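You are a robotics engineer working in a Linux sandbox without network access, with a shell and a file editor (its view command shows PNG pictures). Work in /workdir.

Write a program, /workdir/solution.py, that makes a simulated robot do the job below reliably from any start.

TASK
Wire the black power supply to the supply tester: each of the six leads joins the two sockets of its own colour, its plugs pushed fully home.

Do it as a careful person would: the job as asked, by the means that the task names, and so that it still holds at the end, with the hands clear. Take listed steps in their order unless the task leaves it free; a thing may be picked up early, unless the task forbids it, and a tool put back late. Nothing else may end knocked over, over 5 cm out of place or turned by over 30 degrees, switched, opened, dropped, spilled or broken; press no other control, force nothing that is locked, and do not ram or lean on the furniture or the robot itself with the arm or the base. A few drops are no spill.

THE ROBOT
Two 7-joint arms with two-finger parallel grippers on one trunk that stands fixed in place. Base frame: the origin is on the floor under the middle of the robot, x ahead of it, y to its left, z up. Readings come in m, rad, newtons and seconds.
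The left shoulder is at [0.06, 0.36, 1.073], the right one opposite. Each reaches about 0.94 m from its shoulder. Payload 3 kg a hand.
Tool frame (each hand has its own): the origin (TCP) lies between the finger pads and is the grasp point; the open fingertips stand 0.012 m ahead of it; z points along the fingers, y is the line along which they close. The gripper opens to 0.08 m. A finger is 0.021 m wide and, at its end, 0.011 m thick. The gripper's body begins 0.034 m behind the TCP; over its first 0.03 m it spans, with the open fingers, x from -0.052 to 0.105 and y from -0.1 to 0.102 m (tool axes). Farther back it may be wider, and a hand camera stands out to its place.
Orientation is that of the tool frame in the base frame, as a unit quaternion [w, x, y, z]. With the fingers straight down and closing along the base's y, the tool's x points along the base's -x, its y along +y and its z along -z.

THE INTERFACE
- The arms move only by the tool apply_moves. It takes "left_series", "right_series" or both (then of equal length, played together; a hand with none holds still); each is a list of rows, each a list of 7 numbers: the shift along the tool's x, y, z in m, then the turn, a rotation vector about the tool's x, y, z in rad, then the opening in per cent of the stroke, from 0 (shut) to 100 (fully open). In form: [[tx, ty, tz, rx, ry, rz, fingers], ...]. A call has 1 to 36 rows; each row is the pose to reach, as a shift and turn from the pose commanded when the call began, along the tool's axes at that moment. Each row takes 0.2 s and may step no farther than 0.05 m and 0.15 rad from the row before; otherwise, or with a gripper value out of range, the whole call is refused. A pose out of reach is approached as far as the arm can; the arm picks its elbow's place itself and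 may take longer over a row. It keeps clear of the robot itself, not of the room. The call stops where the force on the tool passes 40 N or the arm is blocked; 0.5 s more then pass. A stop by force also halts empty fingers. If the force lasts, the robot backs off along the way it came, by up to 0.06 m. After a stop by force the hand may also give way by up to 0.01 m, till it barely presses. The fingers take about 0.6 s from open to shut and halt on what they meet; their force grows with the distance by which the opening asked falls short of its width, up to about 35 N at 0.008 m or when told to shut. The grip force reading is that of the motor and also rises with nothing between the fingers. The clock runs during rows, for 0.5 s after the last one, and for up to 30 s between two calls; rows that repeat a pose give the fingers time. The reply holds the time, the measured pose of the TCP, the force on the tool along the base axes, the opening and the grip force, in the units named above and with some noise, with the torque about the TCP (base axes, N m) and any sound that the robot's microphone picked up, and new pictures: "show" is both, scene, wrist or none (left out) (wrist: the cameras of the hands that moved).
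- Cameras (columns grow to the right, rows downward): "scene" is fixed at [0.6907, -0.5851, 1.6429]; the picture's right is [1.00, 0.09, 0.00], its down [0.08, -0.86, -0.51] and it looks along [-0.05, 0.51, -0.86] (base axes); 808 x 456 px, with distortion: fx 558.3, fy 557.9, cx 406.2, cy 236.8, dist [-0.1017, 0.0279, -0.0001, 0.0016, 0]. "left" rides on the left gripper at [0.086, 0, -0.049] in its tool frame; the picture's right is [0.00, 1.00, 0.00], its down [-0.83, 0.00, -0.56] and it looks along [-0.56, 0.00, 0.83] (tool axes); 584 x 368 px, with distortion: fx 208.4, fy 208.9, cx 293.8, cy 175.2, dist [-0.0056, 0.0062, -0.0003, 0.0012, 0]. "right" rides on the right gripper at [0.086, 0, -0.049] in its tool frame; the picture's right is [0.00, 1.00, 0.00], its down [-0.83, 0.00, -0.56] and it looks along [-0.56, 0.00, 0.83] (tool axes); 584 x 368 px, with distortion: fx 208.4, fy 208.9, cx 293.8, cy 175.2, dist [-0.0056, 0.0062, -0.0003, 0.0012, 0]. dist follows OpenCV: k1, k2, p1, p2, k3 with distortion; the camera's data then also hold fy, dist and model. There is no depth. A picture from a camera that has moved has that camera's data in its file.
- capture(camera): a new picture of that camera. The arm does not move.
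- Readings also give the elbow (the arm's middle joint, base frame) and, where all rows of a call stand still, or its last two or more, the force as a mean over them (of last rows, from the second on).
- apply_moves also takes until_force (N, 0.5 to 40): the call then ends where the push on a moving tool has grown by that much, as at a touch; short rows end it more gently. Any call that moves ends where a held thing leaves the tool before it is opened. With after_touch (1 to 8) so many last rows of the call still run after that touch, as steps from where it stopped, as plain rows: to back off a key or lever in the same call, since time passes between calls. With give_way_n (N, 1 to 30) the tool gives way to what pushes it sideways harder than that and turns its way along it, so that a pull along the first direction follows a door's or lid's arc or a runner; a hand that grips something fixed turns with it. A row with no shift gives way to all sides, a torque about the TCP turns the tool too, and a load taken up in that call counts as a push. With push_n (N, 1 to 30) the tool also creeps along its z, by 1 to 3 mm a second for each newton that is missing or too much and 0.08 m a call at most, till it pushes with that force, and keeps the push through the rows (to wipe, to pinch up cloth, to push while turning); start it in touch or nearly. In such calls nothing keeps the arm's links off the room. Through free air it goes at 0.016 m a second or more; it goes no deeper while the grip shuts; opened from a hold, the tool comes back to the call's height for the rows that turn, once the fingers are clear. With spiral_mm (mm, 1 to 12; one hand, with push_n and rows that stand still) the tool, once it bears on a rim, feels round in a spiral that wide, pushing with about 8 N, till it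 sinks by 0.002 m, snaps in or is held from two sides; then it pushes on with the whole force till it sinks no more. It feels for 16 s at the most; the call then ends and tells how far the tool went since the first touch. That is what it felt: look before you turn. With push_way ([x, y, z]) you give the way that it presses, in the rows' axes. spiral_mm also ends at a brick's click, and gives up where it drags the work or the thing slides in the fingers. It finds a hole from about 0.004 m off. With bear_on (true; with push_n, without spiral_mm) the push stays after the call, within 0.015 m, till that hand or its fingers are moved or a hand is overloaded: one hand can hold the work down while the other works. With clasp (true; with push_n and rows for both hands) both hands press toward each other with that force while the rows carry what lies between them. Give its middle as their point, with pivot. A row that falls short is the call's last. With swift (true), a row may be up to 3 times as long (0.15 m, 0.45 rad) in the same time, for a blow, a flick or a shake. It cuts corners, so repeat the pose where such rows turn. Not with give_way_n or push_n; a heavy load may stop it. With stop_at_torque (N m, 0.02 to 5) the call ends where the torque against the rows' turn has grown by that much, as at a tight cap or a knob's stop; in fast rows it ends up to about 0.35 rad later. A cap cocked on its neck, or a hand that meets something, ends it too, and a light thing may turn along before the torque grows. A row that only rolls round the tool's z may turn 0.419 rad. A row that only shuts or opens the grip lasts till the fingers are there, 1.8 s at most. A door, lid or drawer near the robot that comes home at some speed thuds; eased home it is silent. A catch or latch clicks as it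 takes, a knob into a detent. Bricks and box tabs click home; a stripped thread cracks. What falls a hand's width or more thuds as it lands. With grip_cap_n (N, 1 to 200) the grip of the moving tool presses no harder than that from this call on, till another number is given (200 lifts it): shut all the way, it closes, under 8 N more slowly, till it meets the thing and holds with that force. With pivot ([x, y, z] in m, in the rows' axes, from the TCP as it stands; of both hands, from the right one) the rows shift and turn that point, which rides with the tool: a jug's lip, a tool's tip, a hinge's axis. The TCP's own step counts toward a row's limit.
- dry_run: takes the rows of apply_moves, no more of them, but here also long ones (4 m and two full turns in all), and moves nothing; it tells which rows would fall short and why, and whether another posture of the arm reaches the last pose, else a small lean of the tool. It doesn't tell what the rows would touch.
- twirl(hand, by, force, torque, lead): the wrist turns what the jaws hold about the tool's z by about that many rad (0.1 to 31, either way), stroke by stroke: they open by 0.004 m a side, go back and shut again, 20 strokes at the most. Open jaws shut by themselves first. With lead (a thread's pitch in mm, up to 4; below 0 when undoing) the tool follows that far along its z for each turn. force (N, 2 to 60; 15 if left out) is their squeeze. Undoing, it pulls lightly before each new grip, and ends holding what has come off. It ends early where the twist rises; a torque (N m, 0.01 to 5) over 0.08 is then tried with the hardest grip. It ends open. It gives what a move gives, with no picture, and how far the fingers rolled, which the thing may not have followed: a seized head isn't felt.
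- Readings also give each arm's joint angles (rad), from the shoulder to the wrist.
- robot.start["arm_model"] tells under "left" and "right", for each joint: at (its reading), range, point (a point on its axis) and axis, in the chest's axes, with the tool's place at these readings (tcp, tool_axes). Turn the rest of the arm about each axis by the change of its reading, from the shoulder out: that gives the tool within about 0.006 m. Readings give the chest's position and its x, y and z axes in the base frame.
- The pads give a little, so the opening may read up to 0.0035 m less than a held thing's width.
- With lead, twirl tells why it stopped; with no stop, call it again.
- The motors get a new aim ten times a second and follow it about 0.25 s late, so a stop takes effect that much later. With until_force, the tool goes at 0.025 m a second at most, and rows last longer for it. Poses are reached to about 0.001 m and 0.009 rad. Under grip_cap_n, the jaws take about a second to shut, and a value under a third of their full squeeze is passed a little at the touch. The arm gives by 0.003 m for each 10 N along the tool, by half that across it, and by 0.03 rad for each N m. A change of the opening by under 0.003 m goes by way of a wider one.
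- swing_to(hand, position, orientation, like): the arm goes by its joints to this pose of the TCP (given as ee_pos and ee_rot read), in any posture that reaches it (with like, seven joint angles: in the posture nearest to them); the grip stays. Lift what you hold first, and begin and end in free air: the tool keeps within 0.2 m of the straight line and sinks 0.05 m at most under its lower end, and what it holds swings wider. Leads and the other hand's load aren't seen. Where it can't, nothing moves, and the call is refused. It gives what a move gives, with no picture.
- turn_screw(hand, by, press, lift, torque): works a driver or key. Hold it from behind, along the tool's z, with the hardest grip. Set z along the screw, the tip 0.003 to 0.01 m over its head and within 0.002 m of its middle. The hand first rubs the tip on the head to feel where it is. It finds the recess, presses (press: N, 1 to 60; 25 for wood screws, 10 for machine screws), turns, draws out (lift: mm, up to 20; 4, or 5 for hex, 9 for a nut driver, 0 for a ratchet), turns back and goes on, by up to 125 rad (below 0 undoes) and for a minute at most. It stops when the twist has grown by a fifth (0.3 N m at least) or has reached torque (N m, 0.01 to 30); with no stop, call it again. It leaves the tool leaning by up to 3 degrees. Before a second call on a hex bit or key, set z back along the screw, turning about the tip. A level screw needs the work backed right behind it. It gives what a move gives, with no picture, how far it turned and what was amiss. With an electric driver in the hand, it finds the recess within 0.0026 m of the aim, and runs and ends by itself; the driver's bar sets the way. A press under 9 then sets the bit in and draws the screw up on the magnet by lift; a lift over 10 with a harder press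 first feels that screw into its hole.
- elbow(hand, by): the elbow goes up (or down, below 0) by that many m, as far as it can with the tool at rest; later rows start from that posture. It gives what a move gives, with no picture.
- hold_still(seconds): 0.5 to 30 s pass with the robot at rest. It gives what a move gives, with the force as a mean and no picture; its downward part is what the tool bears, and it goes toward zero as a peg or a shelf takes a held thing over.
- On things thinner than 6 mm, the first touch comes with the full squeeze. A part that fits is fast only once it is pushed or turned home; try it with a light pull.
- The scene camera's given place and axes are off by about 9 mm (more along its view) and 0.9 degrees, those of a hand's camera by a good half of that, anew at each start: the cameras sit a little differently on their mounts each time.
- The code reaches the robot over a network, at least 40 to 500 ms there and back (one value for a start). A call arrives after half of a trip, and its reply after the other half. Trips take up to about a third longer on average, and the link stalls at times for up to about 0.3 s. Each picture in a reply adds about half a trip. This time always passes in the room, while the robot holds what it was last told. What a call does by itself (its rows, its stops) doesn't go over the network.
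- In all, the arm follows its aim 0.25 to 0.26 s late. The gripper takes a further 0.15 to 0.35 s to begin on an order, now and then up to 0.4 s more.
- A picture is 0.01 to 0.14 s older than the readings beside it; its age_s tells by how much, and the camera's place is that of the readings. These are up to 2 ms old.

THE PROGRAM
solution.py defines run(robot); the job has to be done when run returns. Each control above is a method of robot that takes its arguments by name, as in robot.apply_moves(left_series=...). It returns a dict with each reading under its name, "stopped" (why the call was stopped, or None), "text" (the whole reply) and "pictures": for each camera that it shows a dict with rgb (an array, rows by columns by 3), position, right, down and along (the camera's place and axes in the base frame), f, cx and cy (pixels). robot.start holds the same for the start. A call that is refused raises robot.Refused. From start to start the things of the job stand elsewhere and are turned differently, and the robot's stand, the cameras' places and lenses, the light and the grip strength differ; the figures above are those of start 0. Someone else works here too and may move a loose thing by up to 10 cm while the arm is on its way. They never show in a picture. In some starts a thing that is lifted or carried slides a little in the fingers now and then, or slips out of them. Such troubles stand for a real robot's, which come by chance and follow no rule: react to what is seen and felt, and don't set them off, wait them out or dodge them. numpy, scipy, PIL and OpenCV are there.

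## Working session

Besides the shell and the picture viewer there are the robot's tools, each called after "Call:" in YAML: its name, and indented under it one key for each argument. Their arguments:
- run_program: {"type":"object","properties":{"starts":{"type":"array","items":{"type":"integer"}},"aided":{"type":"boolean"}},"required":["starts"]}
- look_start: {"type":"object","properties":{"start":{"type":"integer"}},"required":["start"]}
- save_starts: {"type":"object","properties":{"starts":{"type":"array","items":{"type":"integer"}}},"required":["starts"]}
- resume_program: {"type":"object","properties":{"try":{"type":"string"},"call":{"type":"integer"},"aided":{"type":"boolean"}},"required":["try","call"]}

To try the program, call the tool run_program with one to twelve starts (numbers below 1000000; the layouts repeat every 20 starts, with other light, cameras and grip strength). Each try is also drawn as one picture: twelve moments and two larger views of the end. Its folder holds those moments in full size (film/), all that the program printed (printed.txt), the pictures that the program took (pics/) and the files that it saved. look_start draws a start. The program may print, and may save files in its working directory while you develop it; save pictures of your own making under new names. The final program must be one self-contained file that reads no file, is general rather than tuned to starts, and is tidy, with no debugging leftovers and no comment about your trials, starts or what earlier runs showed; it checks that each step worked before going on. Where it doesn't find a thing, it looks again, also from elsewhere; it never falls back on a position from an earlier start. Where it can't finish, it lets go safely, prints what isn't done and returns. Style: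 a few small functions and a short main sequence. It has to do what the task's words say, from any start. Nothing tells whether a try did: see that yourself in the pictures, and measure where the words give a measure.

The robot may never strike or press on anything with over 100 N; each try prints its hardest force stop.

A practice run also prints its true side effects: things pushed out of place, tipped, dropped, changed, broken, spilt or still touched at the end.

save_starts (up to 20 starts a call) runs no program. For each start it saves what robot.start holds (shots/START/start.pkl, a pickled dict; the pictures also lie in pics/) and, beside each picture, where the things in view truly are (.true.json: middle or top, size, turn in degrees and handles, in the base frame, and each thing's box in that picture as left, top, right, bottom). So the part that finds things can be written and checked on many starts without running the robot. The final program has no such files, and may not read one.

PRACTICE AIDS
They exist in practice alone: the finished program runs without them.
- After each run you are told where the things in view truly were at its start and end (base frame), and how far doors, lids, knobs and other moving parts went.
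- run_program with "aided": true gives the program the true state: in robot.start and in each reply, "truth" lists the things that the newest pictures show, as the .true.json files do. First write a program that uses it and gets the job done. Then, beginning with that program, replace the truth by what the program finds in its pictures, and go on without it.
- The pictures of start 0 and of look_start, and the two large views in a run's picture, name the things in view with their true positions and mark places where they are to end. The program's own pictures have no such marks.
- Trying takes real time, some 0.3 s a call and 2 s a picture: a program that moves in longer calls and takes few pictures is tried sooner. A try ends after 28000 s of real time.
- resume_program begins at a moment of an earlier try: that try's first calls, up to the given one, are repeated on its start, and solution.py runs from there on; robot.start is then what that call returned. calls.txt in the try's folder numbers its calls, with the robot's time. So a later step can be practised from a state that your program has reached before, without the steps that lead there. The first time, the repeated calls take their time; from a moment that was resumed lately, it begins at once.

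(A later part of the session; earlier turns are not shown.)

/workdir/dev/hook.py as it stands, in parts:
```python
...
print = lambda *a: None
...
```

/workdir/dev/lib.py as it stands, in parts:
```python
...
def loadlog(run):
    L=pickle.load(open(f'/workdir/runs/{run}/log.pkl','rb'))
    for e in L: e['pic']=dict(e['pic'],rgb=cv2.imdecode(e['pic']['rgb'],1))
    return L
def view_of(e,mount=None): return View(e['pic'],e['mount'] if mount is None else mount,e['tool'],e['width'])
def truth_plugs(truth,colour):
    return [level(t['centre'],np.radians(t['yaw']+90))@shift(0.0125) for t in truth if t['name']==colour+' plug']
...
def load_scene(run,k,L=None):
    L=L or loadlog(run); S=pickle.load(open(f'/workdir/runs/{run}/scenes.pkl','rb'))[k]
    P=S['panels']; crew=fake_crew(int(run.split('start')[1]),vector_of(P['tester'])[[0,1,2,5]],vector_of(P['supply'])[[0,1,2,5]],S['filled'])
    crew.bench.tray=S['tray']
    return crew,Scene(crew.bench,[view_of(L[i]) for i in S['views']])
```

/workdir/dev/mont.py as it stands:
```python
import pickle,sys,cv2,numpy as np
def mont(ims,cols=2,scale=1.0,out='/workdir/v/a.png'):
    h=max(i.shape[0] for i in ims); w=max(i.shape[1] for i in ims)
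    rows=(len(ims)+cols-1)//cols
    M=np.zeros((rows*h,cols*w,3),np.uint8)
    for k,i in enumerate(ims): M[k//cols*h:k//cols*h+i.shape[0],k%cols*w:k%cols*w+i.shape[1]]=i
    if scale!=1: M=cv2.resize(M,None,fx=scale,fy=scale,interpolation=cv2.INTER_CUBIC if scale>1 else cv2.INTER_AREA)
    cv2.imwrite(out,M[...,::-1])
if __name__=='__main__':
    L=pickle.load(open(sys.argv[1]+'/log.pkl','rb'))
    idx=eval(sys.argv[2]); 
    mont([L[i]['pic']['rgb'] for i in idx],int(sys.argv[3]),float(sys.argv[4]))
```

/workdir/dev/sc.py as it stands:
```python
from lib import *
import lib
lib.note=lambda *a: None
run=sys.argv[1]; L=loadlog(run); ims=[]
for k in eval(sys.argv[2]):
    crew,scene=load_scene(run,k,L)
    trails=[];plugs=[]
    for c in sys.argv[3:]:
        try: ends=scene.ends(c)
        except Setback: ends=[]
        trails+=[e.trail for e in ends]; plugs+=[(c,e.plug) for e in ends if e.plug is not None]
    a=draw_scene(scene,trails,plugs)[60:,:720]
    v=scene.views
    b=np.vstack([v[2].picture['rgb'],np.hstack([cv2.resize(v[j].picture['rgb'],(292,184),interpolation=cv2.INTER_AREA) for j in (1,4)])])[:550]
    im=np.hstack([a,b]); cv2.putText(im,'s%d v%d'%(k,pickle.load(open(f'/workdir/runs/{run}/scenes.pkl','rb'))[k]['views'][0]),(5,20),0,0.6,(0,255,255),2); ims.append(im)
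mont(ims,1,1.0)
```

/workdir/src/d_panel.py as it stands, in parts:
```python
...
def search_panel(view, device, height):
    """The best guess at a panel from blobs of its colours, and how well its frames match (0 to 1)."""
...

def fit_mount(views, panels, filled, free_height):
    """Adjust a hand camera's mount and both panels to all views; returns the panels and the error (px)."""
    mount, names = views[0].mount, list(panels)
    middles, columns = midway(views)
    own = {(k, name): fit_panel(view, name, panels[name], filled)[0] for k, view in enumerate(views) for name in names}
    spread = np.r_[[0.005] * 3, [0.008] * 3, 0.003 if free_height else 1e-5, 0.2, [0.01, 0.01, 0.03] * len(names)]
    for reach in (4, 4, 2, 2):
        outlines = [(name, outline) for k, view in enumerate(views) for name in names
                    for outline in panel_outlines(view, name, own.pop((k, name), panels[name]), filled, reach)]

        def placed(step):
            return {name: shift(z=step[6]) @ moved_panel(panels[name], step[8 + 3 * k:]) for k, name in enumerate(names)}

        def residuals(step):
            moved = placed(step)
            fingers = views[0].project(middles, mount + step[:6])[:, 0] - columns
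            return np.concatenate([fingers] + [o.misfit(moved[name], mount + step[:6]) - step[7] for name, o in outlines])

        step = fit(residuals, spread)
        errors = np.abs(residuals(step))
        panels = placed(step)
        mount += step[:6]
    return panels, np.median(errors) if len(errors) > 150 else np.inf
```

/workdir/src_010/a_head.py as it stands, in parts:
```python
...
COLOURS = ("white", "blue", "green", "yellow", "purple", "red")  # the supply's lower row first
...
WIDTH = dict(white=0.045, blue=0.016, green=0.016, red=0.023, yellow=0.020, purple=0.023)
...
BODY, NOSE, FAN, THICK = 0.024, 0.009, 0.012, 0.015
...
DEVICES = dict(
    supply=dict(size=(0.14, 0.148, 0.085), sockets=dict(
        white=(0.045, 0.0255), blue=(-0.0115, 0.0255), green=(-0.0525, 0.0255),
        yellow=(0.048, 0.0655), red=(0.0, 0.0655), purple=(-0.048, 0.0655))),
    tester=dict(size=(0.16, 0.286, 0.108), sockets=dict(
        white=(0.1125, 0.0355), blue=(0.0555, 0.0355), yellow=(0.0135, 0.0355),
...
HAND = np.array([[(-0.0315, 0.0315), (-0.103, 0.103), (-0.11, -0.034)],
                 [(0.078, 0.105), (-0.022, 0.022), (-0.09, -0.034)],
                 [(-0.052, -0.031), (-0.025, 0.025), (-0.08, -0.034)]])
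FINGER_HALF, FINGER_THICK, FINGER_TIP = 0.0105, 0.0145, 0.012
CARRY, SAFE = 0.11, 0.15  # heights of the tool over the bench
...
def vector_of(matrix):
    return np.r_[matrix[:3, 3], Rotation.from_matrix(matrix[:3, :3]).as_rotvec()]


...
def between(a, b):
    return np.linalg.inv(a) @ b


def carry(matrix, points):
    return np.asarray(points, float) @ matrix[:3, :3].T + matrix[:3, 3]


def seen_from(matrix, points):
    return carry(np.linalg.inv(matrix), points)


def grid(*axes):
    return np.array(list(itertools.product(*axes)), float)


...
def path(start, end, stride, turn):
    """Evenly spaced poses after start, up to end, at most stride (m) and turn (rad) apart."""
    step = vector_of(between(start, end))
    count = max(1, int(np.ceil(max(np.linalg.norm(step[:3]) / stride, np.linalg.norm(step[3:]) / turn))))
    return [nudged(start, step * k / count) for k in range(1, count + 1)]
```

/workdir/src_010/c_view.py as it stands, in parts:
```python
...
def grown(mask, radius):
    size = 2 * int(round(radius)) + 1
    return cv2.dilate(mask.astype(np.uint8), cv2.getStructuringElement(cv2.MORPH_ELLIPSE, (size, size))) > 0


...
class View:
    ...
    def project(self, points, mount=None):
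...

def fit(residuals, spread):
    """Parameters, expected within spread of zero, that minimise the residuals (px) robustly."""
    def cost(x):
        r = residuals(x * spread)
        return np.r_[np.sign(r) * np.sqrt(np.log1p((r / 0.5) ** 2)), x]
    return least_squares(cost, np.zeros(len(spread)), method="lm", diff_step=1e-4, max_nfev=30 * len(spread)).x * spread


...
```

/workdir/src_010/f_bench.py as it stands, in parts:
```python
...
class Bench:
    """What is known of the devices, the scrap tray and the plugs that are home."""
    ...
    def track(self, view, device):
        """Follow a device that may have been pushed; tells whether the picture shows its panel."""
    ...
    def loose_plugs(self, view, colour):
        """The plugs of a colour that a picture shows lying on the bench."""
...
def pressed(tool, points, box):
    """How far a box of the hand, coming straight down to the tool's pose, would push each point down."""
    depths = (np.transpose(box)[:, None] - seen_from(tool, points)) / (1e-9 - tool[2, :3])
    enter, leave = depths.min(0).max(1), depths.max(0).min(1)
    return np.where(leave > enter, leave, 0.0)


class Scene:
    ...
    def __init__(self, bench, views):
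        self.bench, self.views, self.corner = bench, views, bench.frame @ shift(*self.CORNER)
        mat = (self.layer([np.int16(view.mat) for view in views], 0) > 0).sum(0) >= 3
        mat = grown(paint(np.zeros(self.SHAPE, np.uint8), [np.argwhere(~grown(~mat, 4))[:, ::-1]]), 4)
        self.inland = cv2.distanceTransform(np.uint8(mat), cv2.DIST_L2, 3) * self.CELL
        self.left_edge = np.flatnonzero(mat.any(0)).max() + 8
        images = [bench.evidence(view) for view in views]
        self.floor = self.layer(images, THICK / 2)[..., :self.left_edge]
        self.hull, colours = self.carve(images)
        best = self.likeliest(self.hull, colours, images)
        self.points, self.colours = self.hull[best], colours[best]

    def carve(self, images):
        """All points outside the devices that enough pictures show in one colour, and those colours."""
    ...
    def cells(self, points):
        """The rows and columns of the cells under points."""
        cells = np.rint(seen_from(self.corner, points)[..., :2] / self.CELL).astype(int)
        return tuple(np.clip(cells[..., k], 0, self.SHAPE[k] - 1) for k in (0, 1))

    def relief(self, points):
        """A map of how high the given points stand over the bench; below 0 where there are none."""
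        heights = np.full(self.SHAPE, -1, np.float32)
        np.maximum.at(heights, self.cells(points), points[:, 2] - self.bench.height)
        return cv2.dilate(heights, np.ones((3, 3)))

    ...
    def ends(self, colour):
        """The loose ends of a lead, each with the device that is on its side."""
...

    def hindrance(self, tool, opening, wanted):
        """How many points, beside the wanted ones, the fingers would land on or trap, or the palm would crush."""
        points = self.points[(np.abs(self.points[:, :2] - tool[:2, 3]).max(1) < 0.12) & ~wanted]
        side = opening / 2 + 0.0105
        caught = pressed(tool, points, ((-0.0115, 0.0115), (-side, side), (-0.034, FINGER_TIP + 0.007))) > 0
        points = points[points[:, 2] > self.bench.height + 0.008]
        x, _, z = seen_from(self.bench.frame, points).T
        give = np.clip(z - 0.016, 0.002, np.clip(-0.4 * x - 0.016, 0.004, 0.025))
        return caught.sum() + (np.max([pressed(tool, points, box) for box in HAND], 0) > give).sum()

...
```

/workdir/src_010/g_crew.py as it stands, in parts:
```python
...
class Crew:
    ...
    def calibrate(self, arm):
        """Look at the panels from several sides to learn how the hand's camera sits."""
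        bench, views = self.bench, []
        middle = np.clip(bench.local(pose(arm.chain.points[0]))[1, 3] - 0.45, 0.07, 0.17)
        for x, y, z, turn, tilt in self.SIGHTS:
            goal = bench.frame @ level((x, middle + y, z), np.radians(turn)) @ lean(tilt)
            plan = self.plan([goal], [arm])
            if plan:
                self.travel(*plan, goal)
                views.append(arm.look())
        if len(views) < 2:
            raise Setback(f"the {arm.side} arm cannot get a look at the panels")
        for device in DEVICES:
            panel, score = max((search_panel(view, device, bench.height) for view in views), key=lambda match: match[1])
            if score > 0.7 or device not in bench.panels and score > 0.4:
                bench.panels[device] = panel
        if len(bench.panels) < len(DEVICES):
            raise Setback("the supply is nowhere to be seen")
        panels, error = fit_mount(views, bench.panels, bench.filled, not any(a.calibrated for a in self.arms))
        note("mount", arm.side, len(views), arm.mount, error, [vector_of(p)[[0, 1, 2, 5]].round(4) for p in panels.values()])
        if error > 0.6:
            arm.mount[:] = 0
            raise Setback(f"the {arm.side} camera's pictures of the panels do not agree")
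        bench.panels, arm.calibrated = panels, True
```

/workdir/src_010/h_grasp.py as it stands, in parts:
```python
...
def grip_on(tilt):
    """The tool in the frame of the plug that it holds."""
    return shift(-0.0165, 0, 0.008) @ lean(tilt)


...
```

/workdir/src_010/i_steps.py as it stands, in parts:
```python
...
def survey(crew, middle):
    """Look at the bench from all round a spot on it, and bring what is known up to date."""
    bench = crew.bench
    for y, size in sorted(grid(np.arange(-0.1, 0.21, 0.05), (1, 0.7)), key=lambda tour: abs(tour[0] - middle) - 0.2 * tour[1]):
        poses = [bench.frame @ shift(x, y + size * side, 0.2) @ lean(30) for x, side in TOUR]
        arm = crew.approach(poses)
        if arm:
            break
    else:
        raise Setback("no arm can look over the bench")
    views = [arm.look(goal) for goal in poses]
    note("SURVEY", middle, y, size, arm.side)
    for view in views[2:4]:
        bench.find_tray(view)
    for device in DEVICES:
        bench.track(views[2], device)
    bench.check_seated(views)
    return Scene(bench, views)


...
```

View /workdir/v/a.png

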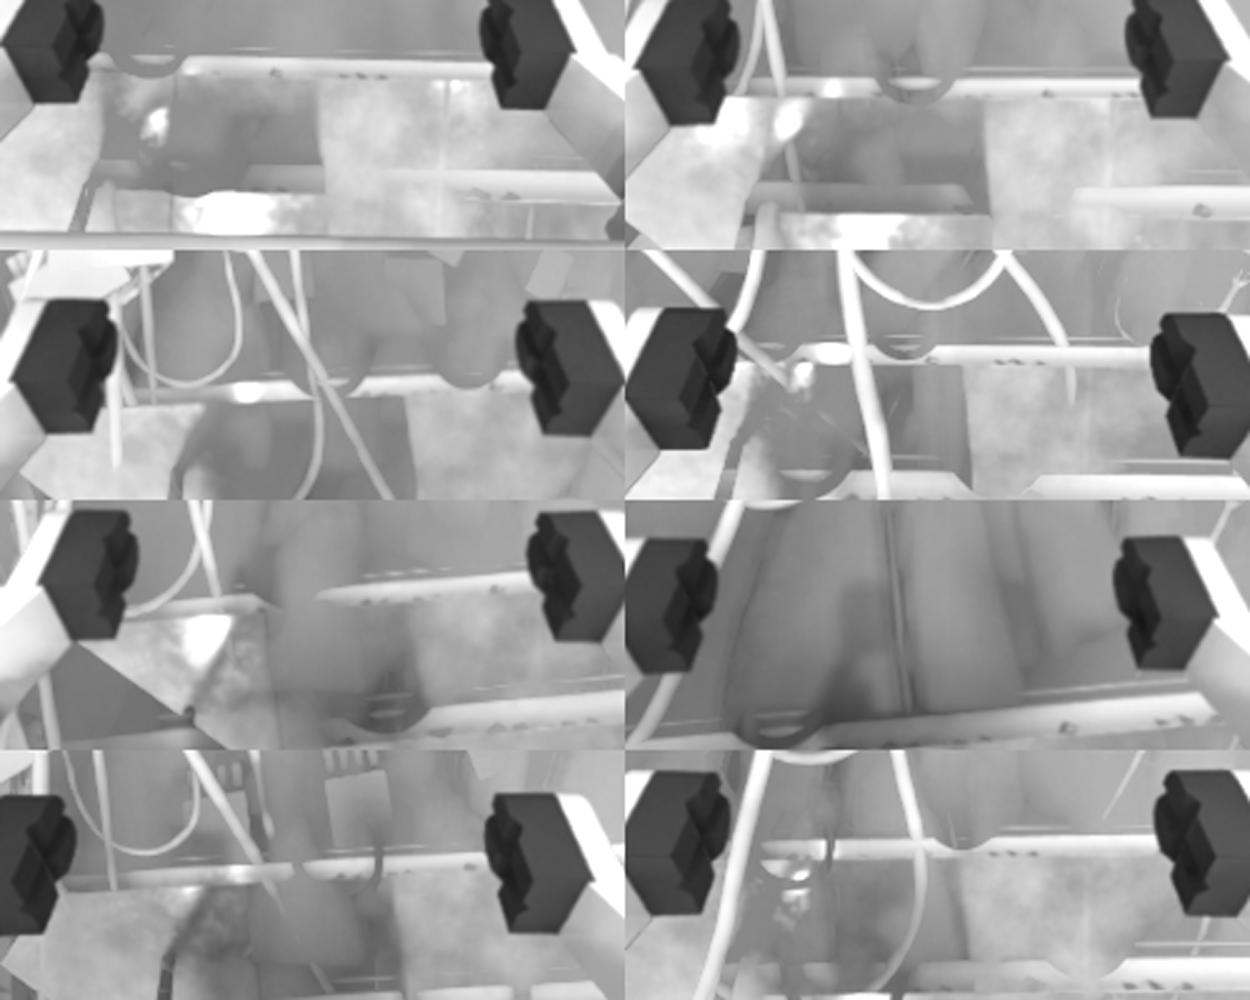

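```bash
cd /workdir; cp src_010/d_panel.py src/d_panel.py; python3 - <<'E'
p='src/c_view.py'; s=open(p).read()
s=s.replace('''def fit(residuals, spread):
    """Parameters, expected within spread of zero, that minimise the residuals (px) robustly."""
    def cost(x):
        r = residuals(x * spread)
        return np.r_[np.sign(r) * np.sqrt(np.log1p((r / 0.5) ** 2)), x]
''','''def fit(residuals, spread, firm=lambda step: ()):
    """Parameters, expected within spread of zero, that minimise the residuals (px) robustly, the firm ones plainly."""
    def cost(x):
        r = residuals(x * spread)
        return np.r_[np.sign(r) * np.sqrt(np.log1p((r / 0.5) ** 2)), x, firm(x * spread)]
''')
open(p,'w').write(s)
p='src/d_panel.py'; s=open(p).read()
s=s.replace('''def fit_mount(views, panels, filled, free_height):
    """Adjust a hand camera's mount and both panels to all views; returns the panels and the error (px)."""
    mount, names = views[0].mount, list(panels)
''','''def fingertips(views):
    """The two black fingertips and where the pictures show them; nothing unless both stand out alike."""
    view, dark = views[0], np.max([view.rgb.mean(2) for view in views], 0) < 0.6
    tips = carry(view.tool, grid((0,), np.array([-1, 1]) * (view.width / 2 + 0.006), (0,)))
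    _, _, stats, middles = cv2.connectedComponentsWithStats(np.uint8(grown(~grown(~dark, 3), 3)))
    gaps, blobs = cKDTree(middles).query(view.project(tips))
    clear = gaps.max() < 30 and np.ptp(stats[blobs, 4]) < 0.12 * stats[blobs, 4].max()
    return (tips, middles[blobs]) if clear else (tips[:0], middles[:0])


def fit_mount(views, panels, filled, free_height):
    """Adjust a hand camera's mount and both panels to all views; returns the panels and the error (px)."""
    mount, names = views[0].mount, list(panels)
    tips, pixels = fingertips(views)
''')
s=s.replace('''        step = fit(residuals, spread)
''','''        step = fit(residuals, spread, lambda step: 4 * (views[0].project(tips, mount + step[:6]) - pixels)[:, 0].sum())
''')
open(p,'w').write(s)
E
cat > dev/t20.py <<'E'
from lib import *
import lib
lib.note=lambda *a: None
orig=fingertips
for run in sys.argv[1:]:
    L=loadlog(run); S=pickle.load(open(f'/workdir/runs/{run}/scenes.pkl','rb'))
    cal=[i for i,e in enumerate(L) if 'calibrate' in e['tag']]
    groups=np.split(cal,np.flatnonzero(np.diff(cal)>1)+1)
    for g in groups:
        sc=[s for s in S if s['views'][0]>g[-1]][0]; prev=[s for s in S if s['views'][0]<g[0]]
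        filled=prev[-1]['filled'] if prev else set()
        out=[]
        for use in (0,1):
            lib.fingertips=orig if use else (lambda v:(np.zeros((0,3)),np.zeros((0,2))))
            m=np.zeros(6); views=[view_of(L[i],m) for i in g]
            P=dict((prev[-1] if prev else sc)['panels'])
            for device in DEVICES:
                panel, score = max((search_panel(view, device, .74 if not prev else P['tester'][2,3]) for view in views), key=lambda match: match[1])
                if score>.7: P[device]=panel
            panels,err=lib.fit_mount(views,P,filled,not prev)
            p,c=orig(views); d=c-views[0].project(p)
            b=Bench(panels['tester']); b.panels=panels; E=[]
            for e in L:
                if 'pick' in e['tag'] and e['mount'] is L[g[0]]['mount'] and len(E)<12:
                    v=view_of(e,m)
                    for col in ('blue','purple','yellow','green','red'):
                        T=truth_plugs(e['truth'] or [],col)
                        for pl in b.loose_plugs(v,col):
                            x=min((vector_of(between(t,pl))[:3] for t in T),key=np.linalg.norm,default=None)
                            if x is not None and np.abs(x).max()<.005: E.append(x*1000)
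            out.append('%s z%.4f e%.3f d%s'%(np.median(E,0).round(1)[:2] if E else None, panels['tester'][2,3],err,d.ravel().round(1)))
        print(run,len(g),out,len(E))
E
cd dev; python3 t20.py 010_start0 010_start2 010_start5 010_start9
```

```text
010_start0 5 ['[ 1.4 -1.6] z0.7400 e0.165 d[ 7.1 -7.5 -2.3 -7.8]', '[ 1.4 -1.6] z0.7400 e0.165 d[ 7.1 -7.5 -2.3 -7.8]'] 4
010_start0 5 ['[ 0.  -0.3] z0.7400 e0.196 d[ 5.7 -5.1 -4.6 -4.8]', '[-0.1 -0.3] z0.7400 e0.192 d[ 5.3 -5.3 -5.2 -4.8]'] 4
010_start2 5 ['[-0.1  0.8] z0.7416 e0.186 d[ 1.1 -4.6 -5.4 -3.9]', '[0.6 0.6] z0.7416 e0.204 d[ 2.9 -3.8 -3.2 -4.1]'] 4
010_start2 5 ['[1.2 1.8] z0.7416 e0.201 d[-1.3 -6.5 -6.4 -6.5]', '[1.6 1. ] z0.7416 e0.233 d[ 1.8 -5.9 -2.4 -7.3]'] 17
010_start5 5 ['[-1.2  0.2] z0.7405 e0.172 d[ 4.  -4.5 -4.7 -3.6]', '[-1.1  0.1] z0.7405 e0.169 d[ 4.2 -4.4 -4.3 -3.7]'] 5
010_start5 3 ['[-0.4  1.5] z0.7405 e0.178 d[ 1.8 -4.5 -6.8 -4.4]', '[0.  0.7] z0.7405 e0.182 d[ 4.2 -5.  -4.3 -5.6]'] 13
010_start9 5 ['[-0.1 -0.1] z0.7408 e0.176 d[]', '[-0.1 -0.1] z0.7408 e0.176 d[]'] 6
010_start9 5 ['[0.2 1.3] z0.7408 e0.213 d[ 1.  -3.1 -6.1 -3.2]', '[0.4 0.8] z0.7408 e0.217 d[ 3.1 -2.6 -3.5 -3.5]'] 12
```

```bash
cd /workdir/dev; cat > t21.py <<'E'
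from lib import *
import lib
lib.note=lambda *a: None
for run in sorted(glob.glob('/workdir/runs/0*_start*')):
    run=os.path.basename(run)
    if run<'007': continue
    try: L=loadlog(run)
    except Exception as e: continue
    cal=[i for i,e in enumerate(L) if 'calibrate' in e.get('tag','')]
    if not cal: continue
    for g in np.split(cal,np.flatnonzero(np.diff(cal)>1)+1):
        views=[view_of(L[i],np.zeros(6)) for i in g]; view=views[0]
        b=np.max([view.rgb.mean(2) for view in views], 0); out=[]
        for th in (.4,.5,.6):
            dark=b<th
            tips = carry(view.tool, grid((0,), np.array([-1, 1]) * (view.width / 2 + 0.006), (0,)))
            _, _, stats, middles = cv2.connectedComponentsWithStats(np.uint8(grown(~grown(~dark, 3), 3)))
            gaps, blobs = cKDTree(middles).query(view.project(tips))
            out.append('%s %s %.1f'%(gaps.round(),stats[blobs,4],(middles[blobs]-view.project(tips))[:,0].mean()))
        print(run,out)
E
python3 t21.py
```

```text
007_start0 ['[ 8. 32.] [ 48 441] -12.1', '[22. 26.] [1478 1070] -2.8', '[22. 26.] [1526 1475] -1.6']
007_start0 ['[31. 38.] [688 511] -7.2', '[33. 37.] [1417 1313] -6.5', '[33. 37.] [1463 1374] -6.5']
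007_start13 ['[10. 31.] [551 427] -14.2', '[14. 31.] [884 514] -15.3', '[12. 21.] [1771 1559] -14.4']
007_start5 ['[33. 16.] [425 518] 10.5', '[25. 13.] [1411 1061] 8.5', '[25. 13.] [1473 1596] 10.6']
007_start5 ['[ 5. 30.] [900 480] -13.3', '[ 2. 23.] [1677 1211] -12.1', '[ 2. 21.] [1758 1585] -11.0']
007_start8 ['[22. 23.] [625 571] -1.3', '[17. 18.] [1713 1141] -3.3', '[17. 17.] [1790 1725] -1.3']
007_start8 ['[ 9. 21.] [117 610] -10.2', '[15. 16.] [1806 1311] -3.3', '[15. 15.] [1850 1867] -1.7']
009_start0 ['[30. 39.] [691 496] -8.0', '[32. 37.] [1420 1313] -7.3', '[32. 37.] [1462 1373] -7.3']
009_start0 ['[28. 32.] [497 433] -1.7', '[22. 26.] [1481 1010] -3.0', '[22. 26.] [1523 1479] -1.6']
009_start2 ['[17. 17.] [717 524] -0.0', '[10.  8.] [1559 1572] 1.0', '[10.  8.] [1615 1663] 1.3']
009_start2 ['[15. 17.] [836 651] -1.7', '[ 7. 11.] [1812 1467] -1.3', '[ 7. 10.] [1864 1976] 0.1']
009_start5 ['[33. 17.] [425 525] 10.2', '[25. 13.] [1410 1062] 8.4', '[25. 13.] [1476 1597] 10.3']
009_start5 ['[ 5. 30.] [879 474] -13.7', '[ 2. 23.] [1690 1197] -12.8', '[ 2. 21.] [1775 1585] -11.6']
009_start9 ['[ 3. 28.] [1003  485] -15.3', '[10. 22.] [1937 1151] -15.7', '[10. 18.] [1974 1717] -14.0']
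009_start9 ['[14. 12.] [712 699] 0.4', '[5. 6.] [1921 1388] -1.5', '[5. 4.] [1985 2044] 0.6']
010_start0 ['[30. 37.] [684 528] -7.4', '[32. 37.] [1419 1314] -7.1', '[32. 37.] [1462 1373] -7.1']
010_start0 ['[28. 33.] [506 439] -2.0', '[23. 27.] [1479 1052] -3.0', '[23. 27.] [1515 1481] -1.8']
010_start2 ['[16. 17.] [714 523] -0.3', '[10.  9.] [1559 1573] 0.8', '[10.  9.] [1615 1664] 1.0']
010_start2 ['[16. 18.] [836 652] -2.3', '[ 7. 11.] [1801 1546] -1.3', '[ 8. 10.] [1854 1987] -0.3']
010_start5 ['[33. 16.] [425 524] 9.7', '[24. 13.] [1412 1057] 7.8', '[25. 13.] [1479 1598] 9.8']
010_start5 ['[ 5. 30.] [917 480] -13.6', '[ 2. 23.] [1674 1243] -12.5', '[ 2. 21.] [1756 1585] -11.5']
010_start9 ['[ 3. 28.] [1003  486] -15.2', '[10. 21.] [1934 1188] -15.4', '[10. 18.] [1973 1719] -13.9']
010_start9 ['[12. 13.] [688 679] -0.6', '[4. 8.] [1910 1124] -3.5', '[4. 4.] [1965 2019] -0.4']
```

```bash
cd /workdir; python3 - <<'E'
def sub(p,a,b):
    s=open(p).read(); assert s.count(a)==1,(p,a,s.count(a)); open(p,'w').write(s.replace(a,b))
sub('src/d_panel.py','gaps.max() < 30 and np.ptp(stats[blobs, 4]) < 0.12 *','gaps.max() < 55 and np.ptp(stats[blobs, 4]) < 0.2 *')
sub('src/g_crew.py','if error > 0.6:','if error > 0.34:')
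sub('src/i_steps.py','bench.track(views[2], device)','bench.track(views[1], device)')
sub('src/a_head.py','FINGER_HALF, FINGER_THICK, FINGER_TIP = 0.0105, 0.0145, 0.012','FINGER_HALF, FINGER_THICK, FINGER_END, FINGER_TIP = 0.0105, 0.0145, 0.012, 0.012')
s=open('src/f_bench.py').read()
i=s.index('    def hindrance(self'); 
s=s[:i]+'''    def bulky(self):
        """Which points belong to something broader than a cable."""
        bulky = np.zeros(len(self.points), bool)
        for own in map(self.own, COLOURS):
            broad = grown(~grown(self.relief(self.points[own]) < 0.007, 3), 4)
            bulky[own] = broad[self.cells(self.points[own])]
        return bulky

    def leeway(self, tool, chosen):
        """How far to either side of the tool's middle the fingers can come down before they meet the chosen points."""
        points = self.points[chosen & (np.abs(self.points[:, :2] - tool[:2, 3]).max(1) < 0.08)]
        met = pressed(tool, points, ((-0.012, 0.012), (-0.06, 0.06), (-0.034, FINGER_TIP + 0.006))) > 0
        sides = seen_from(tool, points[met])[:, 1]
        return np.array([np.sort(np.r_[side[side > 0], [0.06] * 4])[3] for side in (sides, -sides)])

    def crushes(self, tool, wanted):
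        """Whether the palm would press a cable further down than it can give."""
        near = np.abs(self.points[:, :2] - tool[:2, 3]).max(1) < 0.12
        points = self.points[near & ~wanted & (self.points[:, 2] > self.bench.height + 0.008)]
        x, _, z = seen_from(self.bench.frame, points).T
        give = np.clip(z - 0.016, 0.002, np.clip(-0.4 * x - 0.016, 0.004, 0.025))
        return (np.max([pressed(tool, points, box) for box in HAND], 0) > give).sum() > 6

'''
s=s.replace('''        self.points, self.colours = self.hull[best], colours[best]
''','''        self.points, self.colours = self.hull[best], colours[best]
        self.solid = self.bulky()
''')
open('src/f_bench.py','w').write(s)
E
cat > dev/t22.py <<'E'
from lib import *
import lib
lib.note=lambda *a: None
for run,k,cols in (('010_start2',12,('blue','purple','yellow','green')),('010_start2',16,('blue',)),('010_start0',0,COLOURS),('010_start9',0,COLOURS),('010_start5',0,COLOURS),('010_start5',3,('blue',)),('010_start9',10,('blue',))):
    crew,scene=load_scene(run,k)
    for c in cols:
        try: ends=scene.ends(c)
        except Setback: continue
        for end in ends:
            if end.plug is None: continue
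            width=WIDTH[c]; x,y,_=seen_from(end.plug,scene.points).T
            wanted = scene.own(c) & (np.abs(y) < width / 2 + 0.004) & (-0.07 < x) & (x < NOSE + 0.005)
            tool=end.plug@grip_on(30)
            o=[e.plug for e in ends if e is not end and e.plug is not None]
            tw=np.abs(seen_from(end.plug,carry(o[0],grid((-BODY,0),(-width/2,width/2),(0,))))[:,1]).min()-width/2 if o else 0
            print(run,k,c,end.device,((scene.leeway(tool,~wanted)-width/2)*1000).round(1),((scene.leeway(tool,~wanted&scene.solid)-width/2)*1000).round(1),'twin %.1f'%(tw*1000),scene.crushes(tool,wanted))
E
cd dev; python3 t22.py
```

```text
010_start2 12 blue supply [20.7  5.4] [20.7  5.4] twin 19.6 False
010_start2 12 blue tester [28.5 22.3] [52.  22.3] twin 19.4 False
010_start2 12 purple supply [26.6 48.5] [26.6 48.5] twin 24.9 False
010_start2 12 purple tester [48.5 29. ] [48.5 29. ] twin 24.9 False
010_start2 12 yellow supply [ 4.4 42.2] [ 4.4 50. ] twin -0.5 False
010_start2 12 yellow tester [38.4  4.3] [50.   4.3] twin -2.5 False
010_start2 12 green supply [21.1 52. ] [21.1 52. ] twin 19.5 False
010_start2 12 green tester [52.  21.5] [52.  21.5] twin 19.6 False
010_start2 16 blue supply [12.8  5.1] [12.8  5.1] twin 12.9 False
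010_start2 16 blue tester [40.2 16.3] [52.  16.3] twin 12.8 False
010_start0 0 white supply [24.6  5.9] [24.6 37.5] twin 24.1 False
010_start0 0 white tester [22.4 26.1] [22.4 26.1] twin 24.1 False
010_start0 0 blue supply [21.9 52. ] [21.9 52. ] twin 20.9 False
010_start0 0 blue tester [52.  24.1] [52.  24.1] twin 20.7 False
010_start0 0 green supply [20.9 43. ] [20.9 43. ] twin 23.4 False
010_start0 0 green tester [52.  22.9] [52.  22.9] twin 23.4 False
010_start0 0 yellow supply [23.9 42.4] [23.9 50. ] twin 23.1 False
010_start0 0 yellow tester [40.7 24.7] [40.7 24.7] twin 23.0 False
010_start0 0 purple supply [25.8 48.5] [25.8 48.5] twin 24.5 False
010_start0 0 purple tester [32.2 28.3] [32.2 28.3] twin 24.5 False
010_start0 0 red supply [ 4.3 45.5] [ 4.3 48.5] twin 2.5 False
010_start0 0 red tester [48.5  4.8] [48.5  4.8] twin 2.0 False
010_start9 0 white supply [26.3 37.5] [26.3 37.5] twin 24.3 False
010_start9 0 white tester [37.5 27.2] [37.5 27.2] twin 24.3 False
010_start9 0 blue supply [24.2 30.6] [24.2 30.6] twin 23.2 False
010_start9 0 blue tester [31.2 25.7] [52.  25.7] twin 23.2 False
010_start9 0 green tester [52. 52.] [52. 52.] twin 0.0 False
010_start9 0 yellow supply [22.7 34.9] [22.7 34.9] twin 23.3 False
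010_start9 0 yellow tester [50.  25.1] [50.  25.1] twin 23.3 False
010_start9 0 purple supply [26.3 48.5] [26.3 48.5] twin 24.2 False
010_start9 0 purple tester [32.9 30. ] [33. 30.] twin 24.2 False
010_start9 0 red supply [25.9 47.1] [25.9 48.5] twin 24.0 False
010_start9 0 red tester [28.4 27.2] [28.4 27.2] twin 24.0 False
010_start5 0 white supply [25.1 36.6] [25.1 37.5] twin 23.9 False
010_start5 0 white tester [37.5 26.5] [37.5 26.5] twin 23.9 False
010_start5 0 blue supply [24.7 52. ] [24.7 52. ] twin 24.6 False
010_start5 0 blue tester [21.5 26.9] [21.5 26.9] twin 24.6 False
010_start5 0 yellow supply [17.1 46.4] [17.1 48.3] twin 15.6 False
010_start5 0 yellow tester [33.7 17.7] [50.  17.7] twin 16.2 False
010_start5 0 purple supply [22.6 25.3] [22.6 25.3] twin 20.4 False
010_start5 0 purple tester [48.5 27.7] [48.5 27.7] twin 20.7 False
010_start5 0 red supply [25.8 48.5] [25.8 48.5] twin 24.0 False
010_start5 0 red tester [34.9 28.3] [48.5 28.3] twin 24.0 False
010_start9 10 blue supply [ 8.7 52. ] [28.4 52. ] twin 0.0 True
```

```bash
cd /workdir/dev; cat > t23.py <<'E'
from lib import *
import lib
lib.note=lambda *a: None
for run,k,c in (('010_start9',10,'blue'),('010_start5',3,'blue')):
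    crew,scene=load_scene(run,k)
    end=scene.ends(c)[0]; print(end.plug is None, seen_from(scene.bench.frame,end.trail[[0,4,8]]))
    if end.plug is None: continue
    tool=end.plug@grip_on(30); P=scene.points
    d=np.array([pressed(tool,P,box) for box in HAND]); x,_,z=seen_from(scene.bench.frame,P).T
    give = np.clip(z - 0.016, 0.002, np.clip(-0.4 * x - 0.016, 0.004, 0.025))
    m=(d.max(0)>give)&(z>.008)
    print(np.c_[seen_from(scene.bench.frame,P[m]),scene.colours[m],d[:,m].T][::3])
E
python3 t23.py; python3 sc.py 010_start5 "[3]" blue; cp ../v/a.png ../v/b.png; python3 sc.py 010_start0 "[4,5]" white
```

```text
False [[-0.036  0.161  0.007]
 [-0.063  0.145  0.007]
 [-0.091  0.129  0.006]]
[[-0.054  0.054  0.036  1.     0.006  0.     0.   ]
 [-0.05   0.054  0.036  1.     0.004  0.     0.   ]
 [-0.05   0.056  0.038  1.     0.006  0.     0.   ]
 [-0.012  0.058  0.058  1.     0.006  0.     0.   ]
 [-0.01   0.058  0.062  1.     0.009  0.     0.   ]]
True [[-0.021  0.101  0.008]
 [-0.037  0.104  0.008]
 [-0.068  0.102  0.006]]
```

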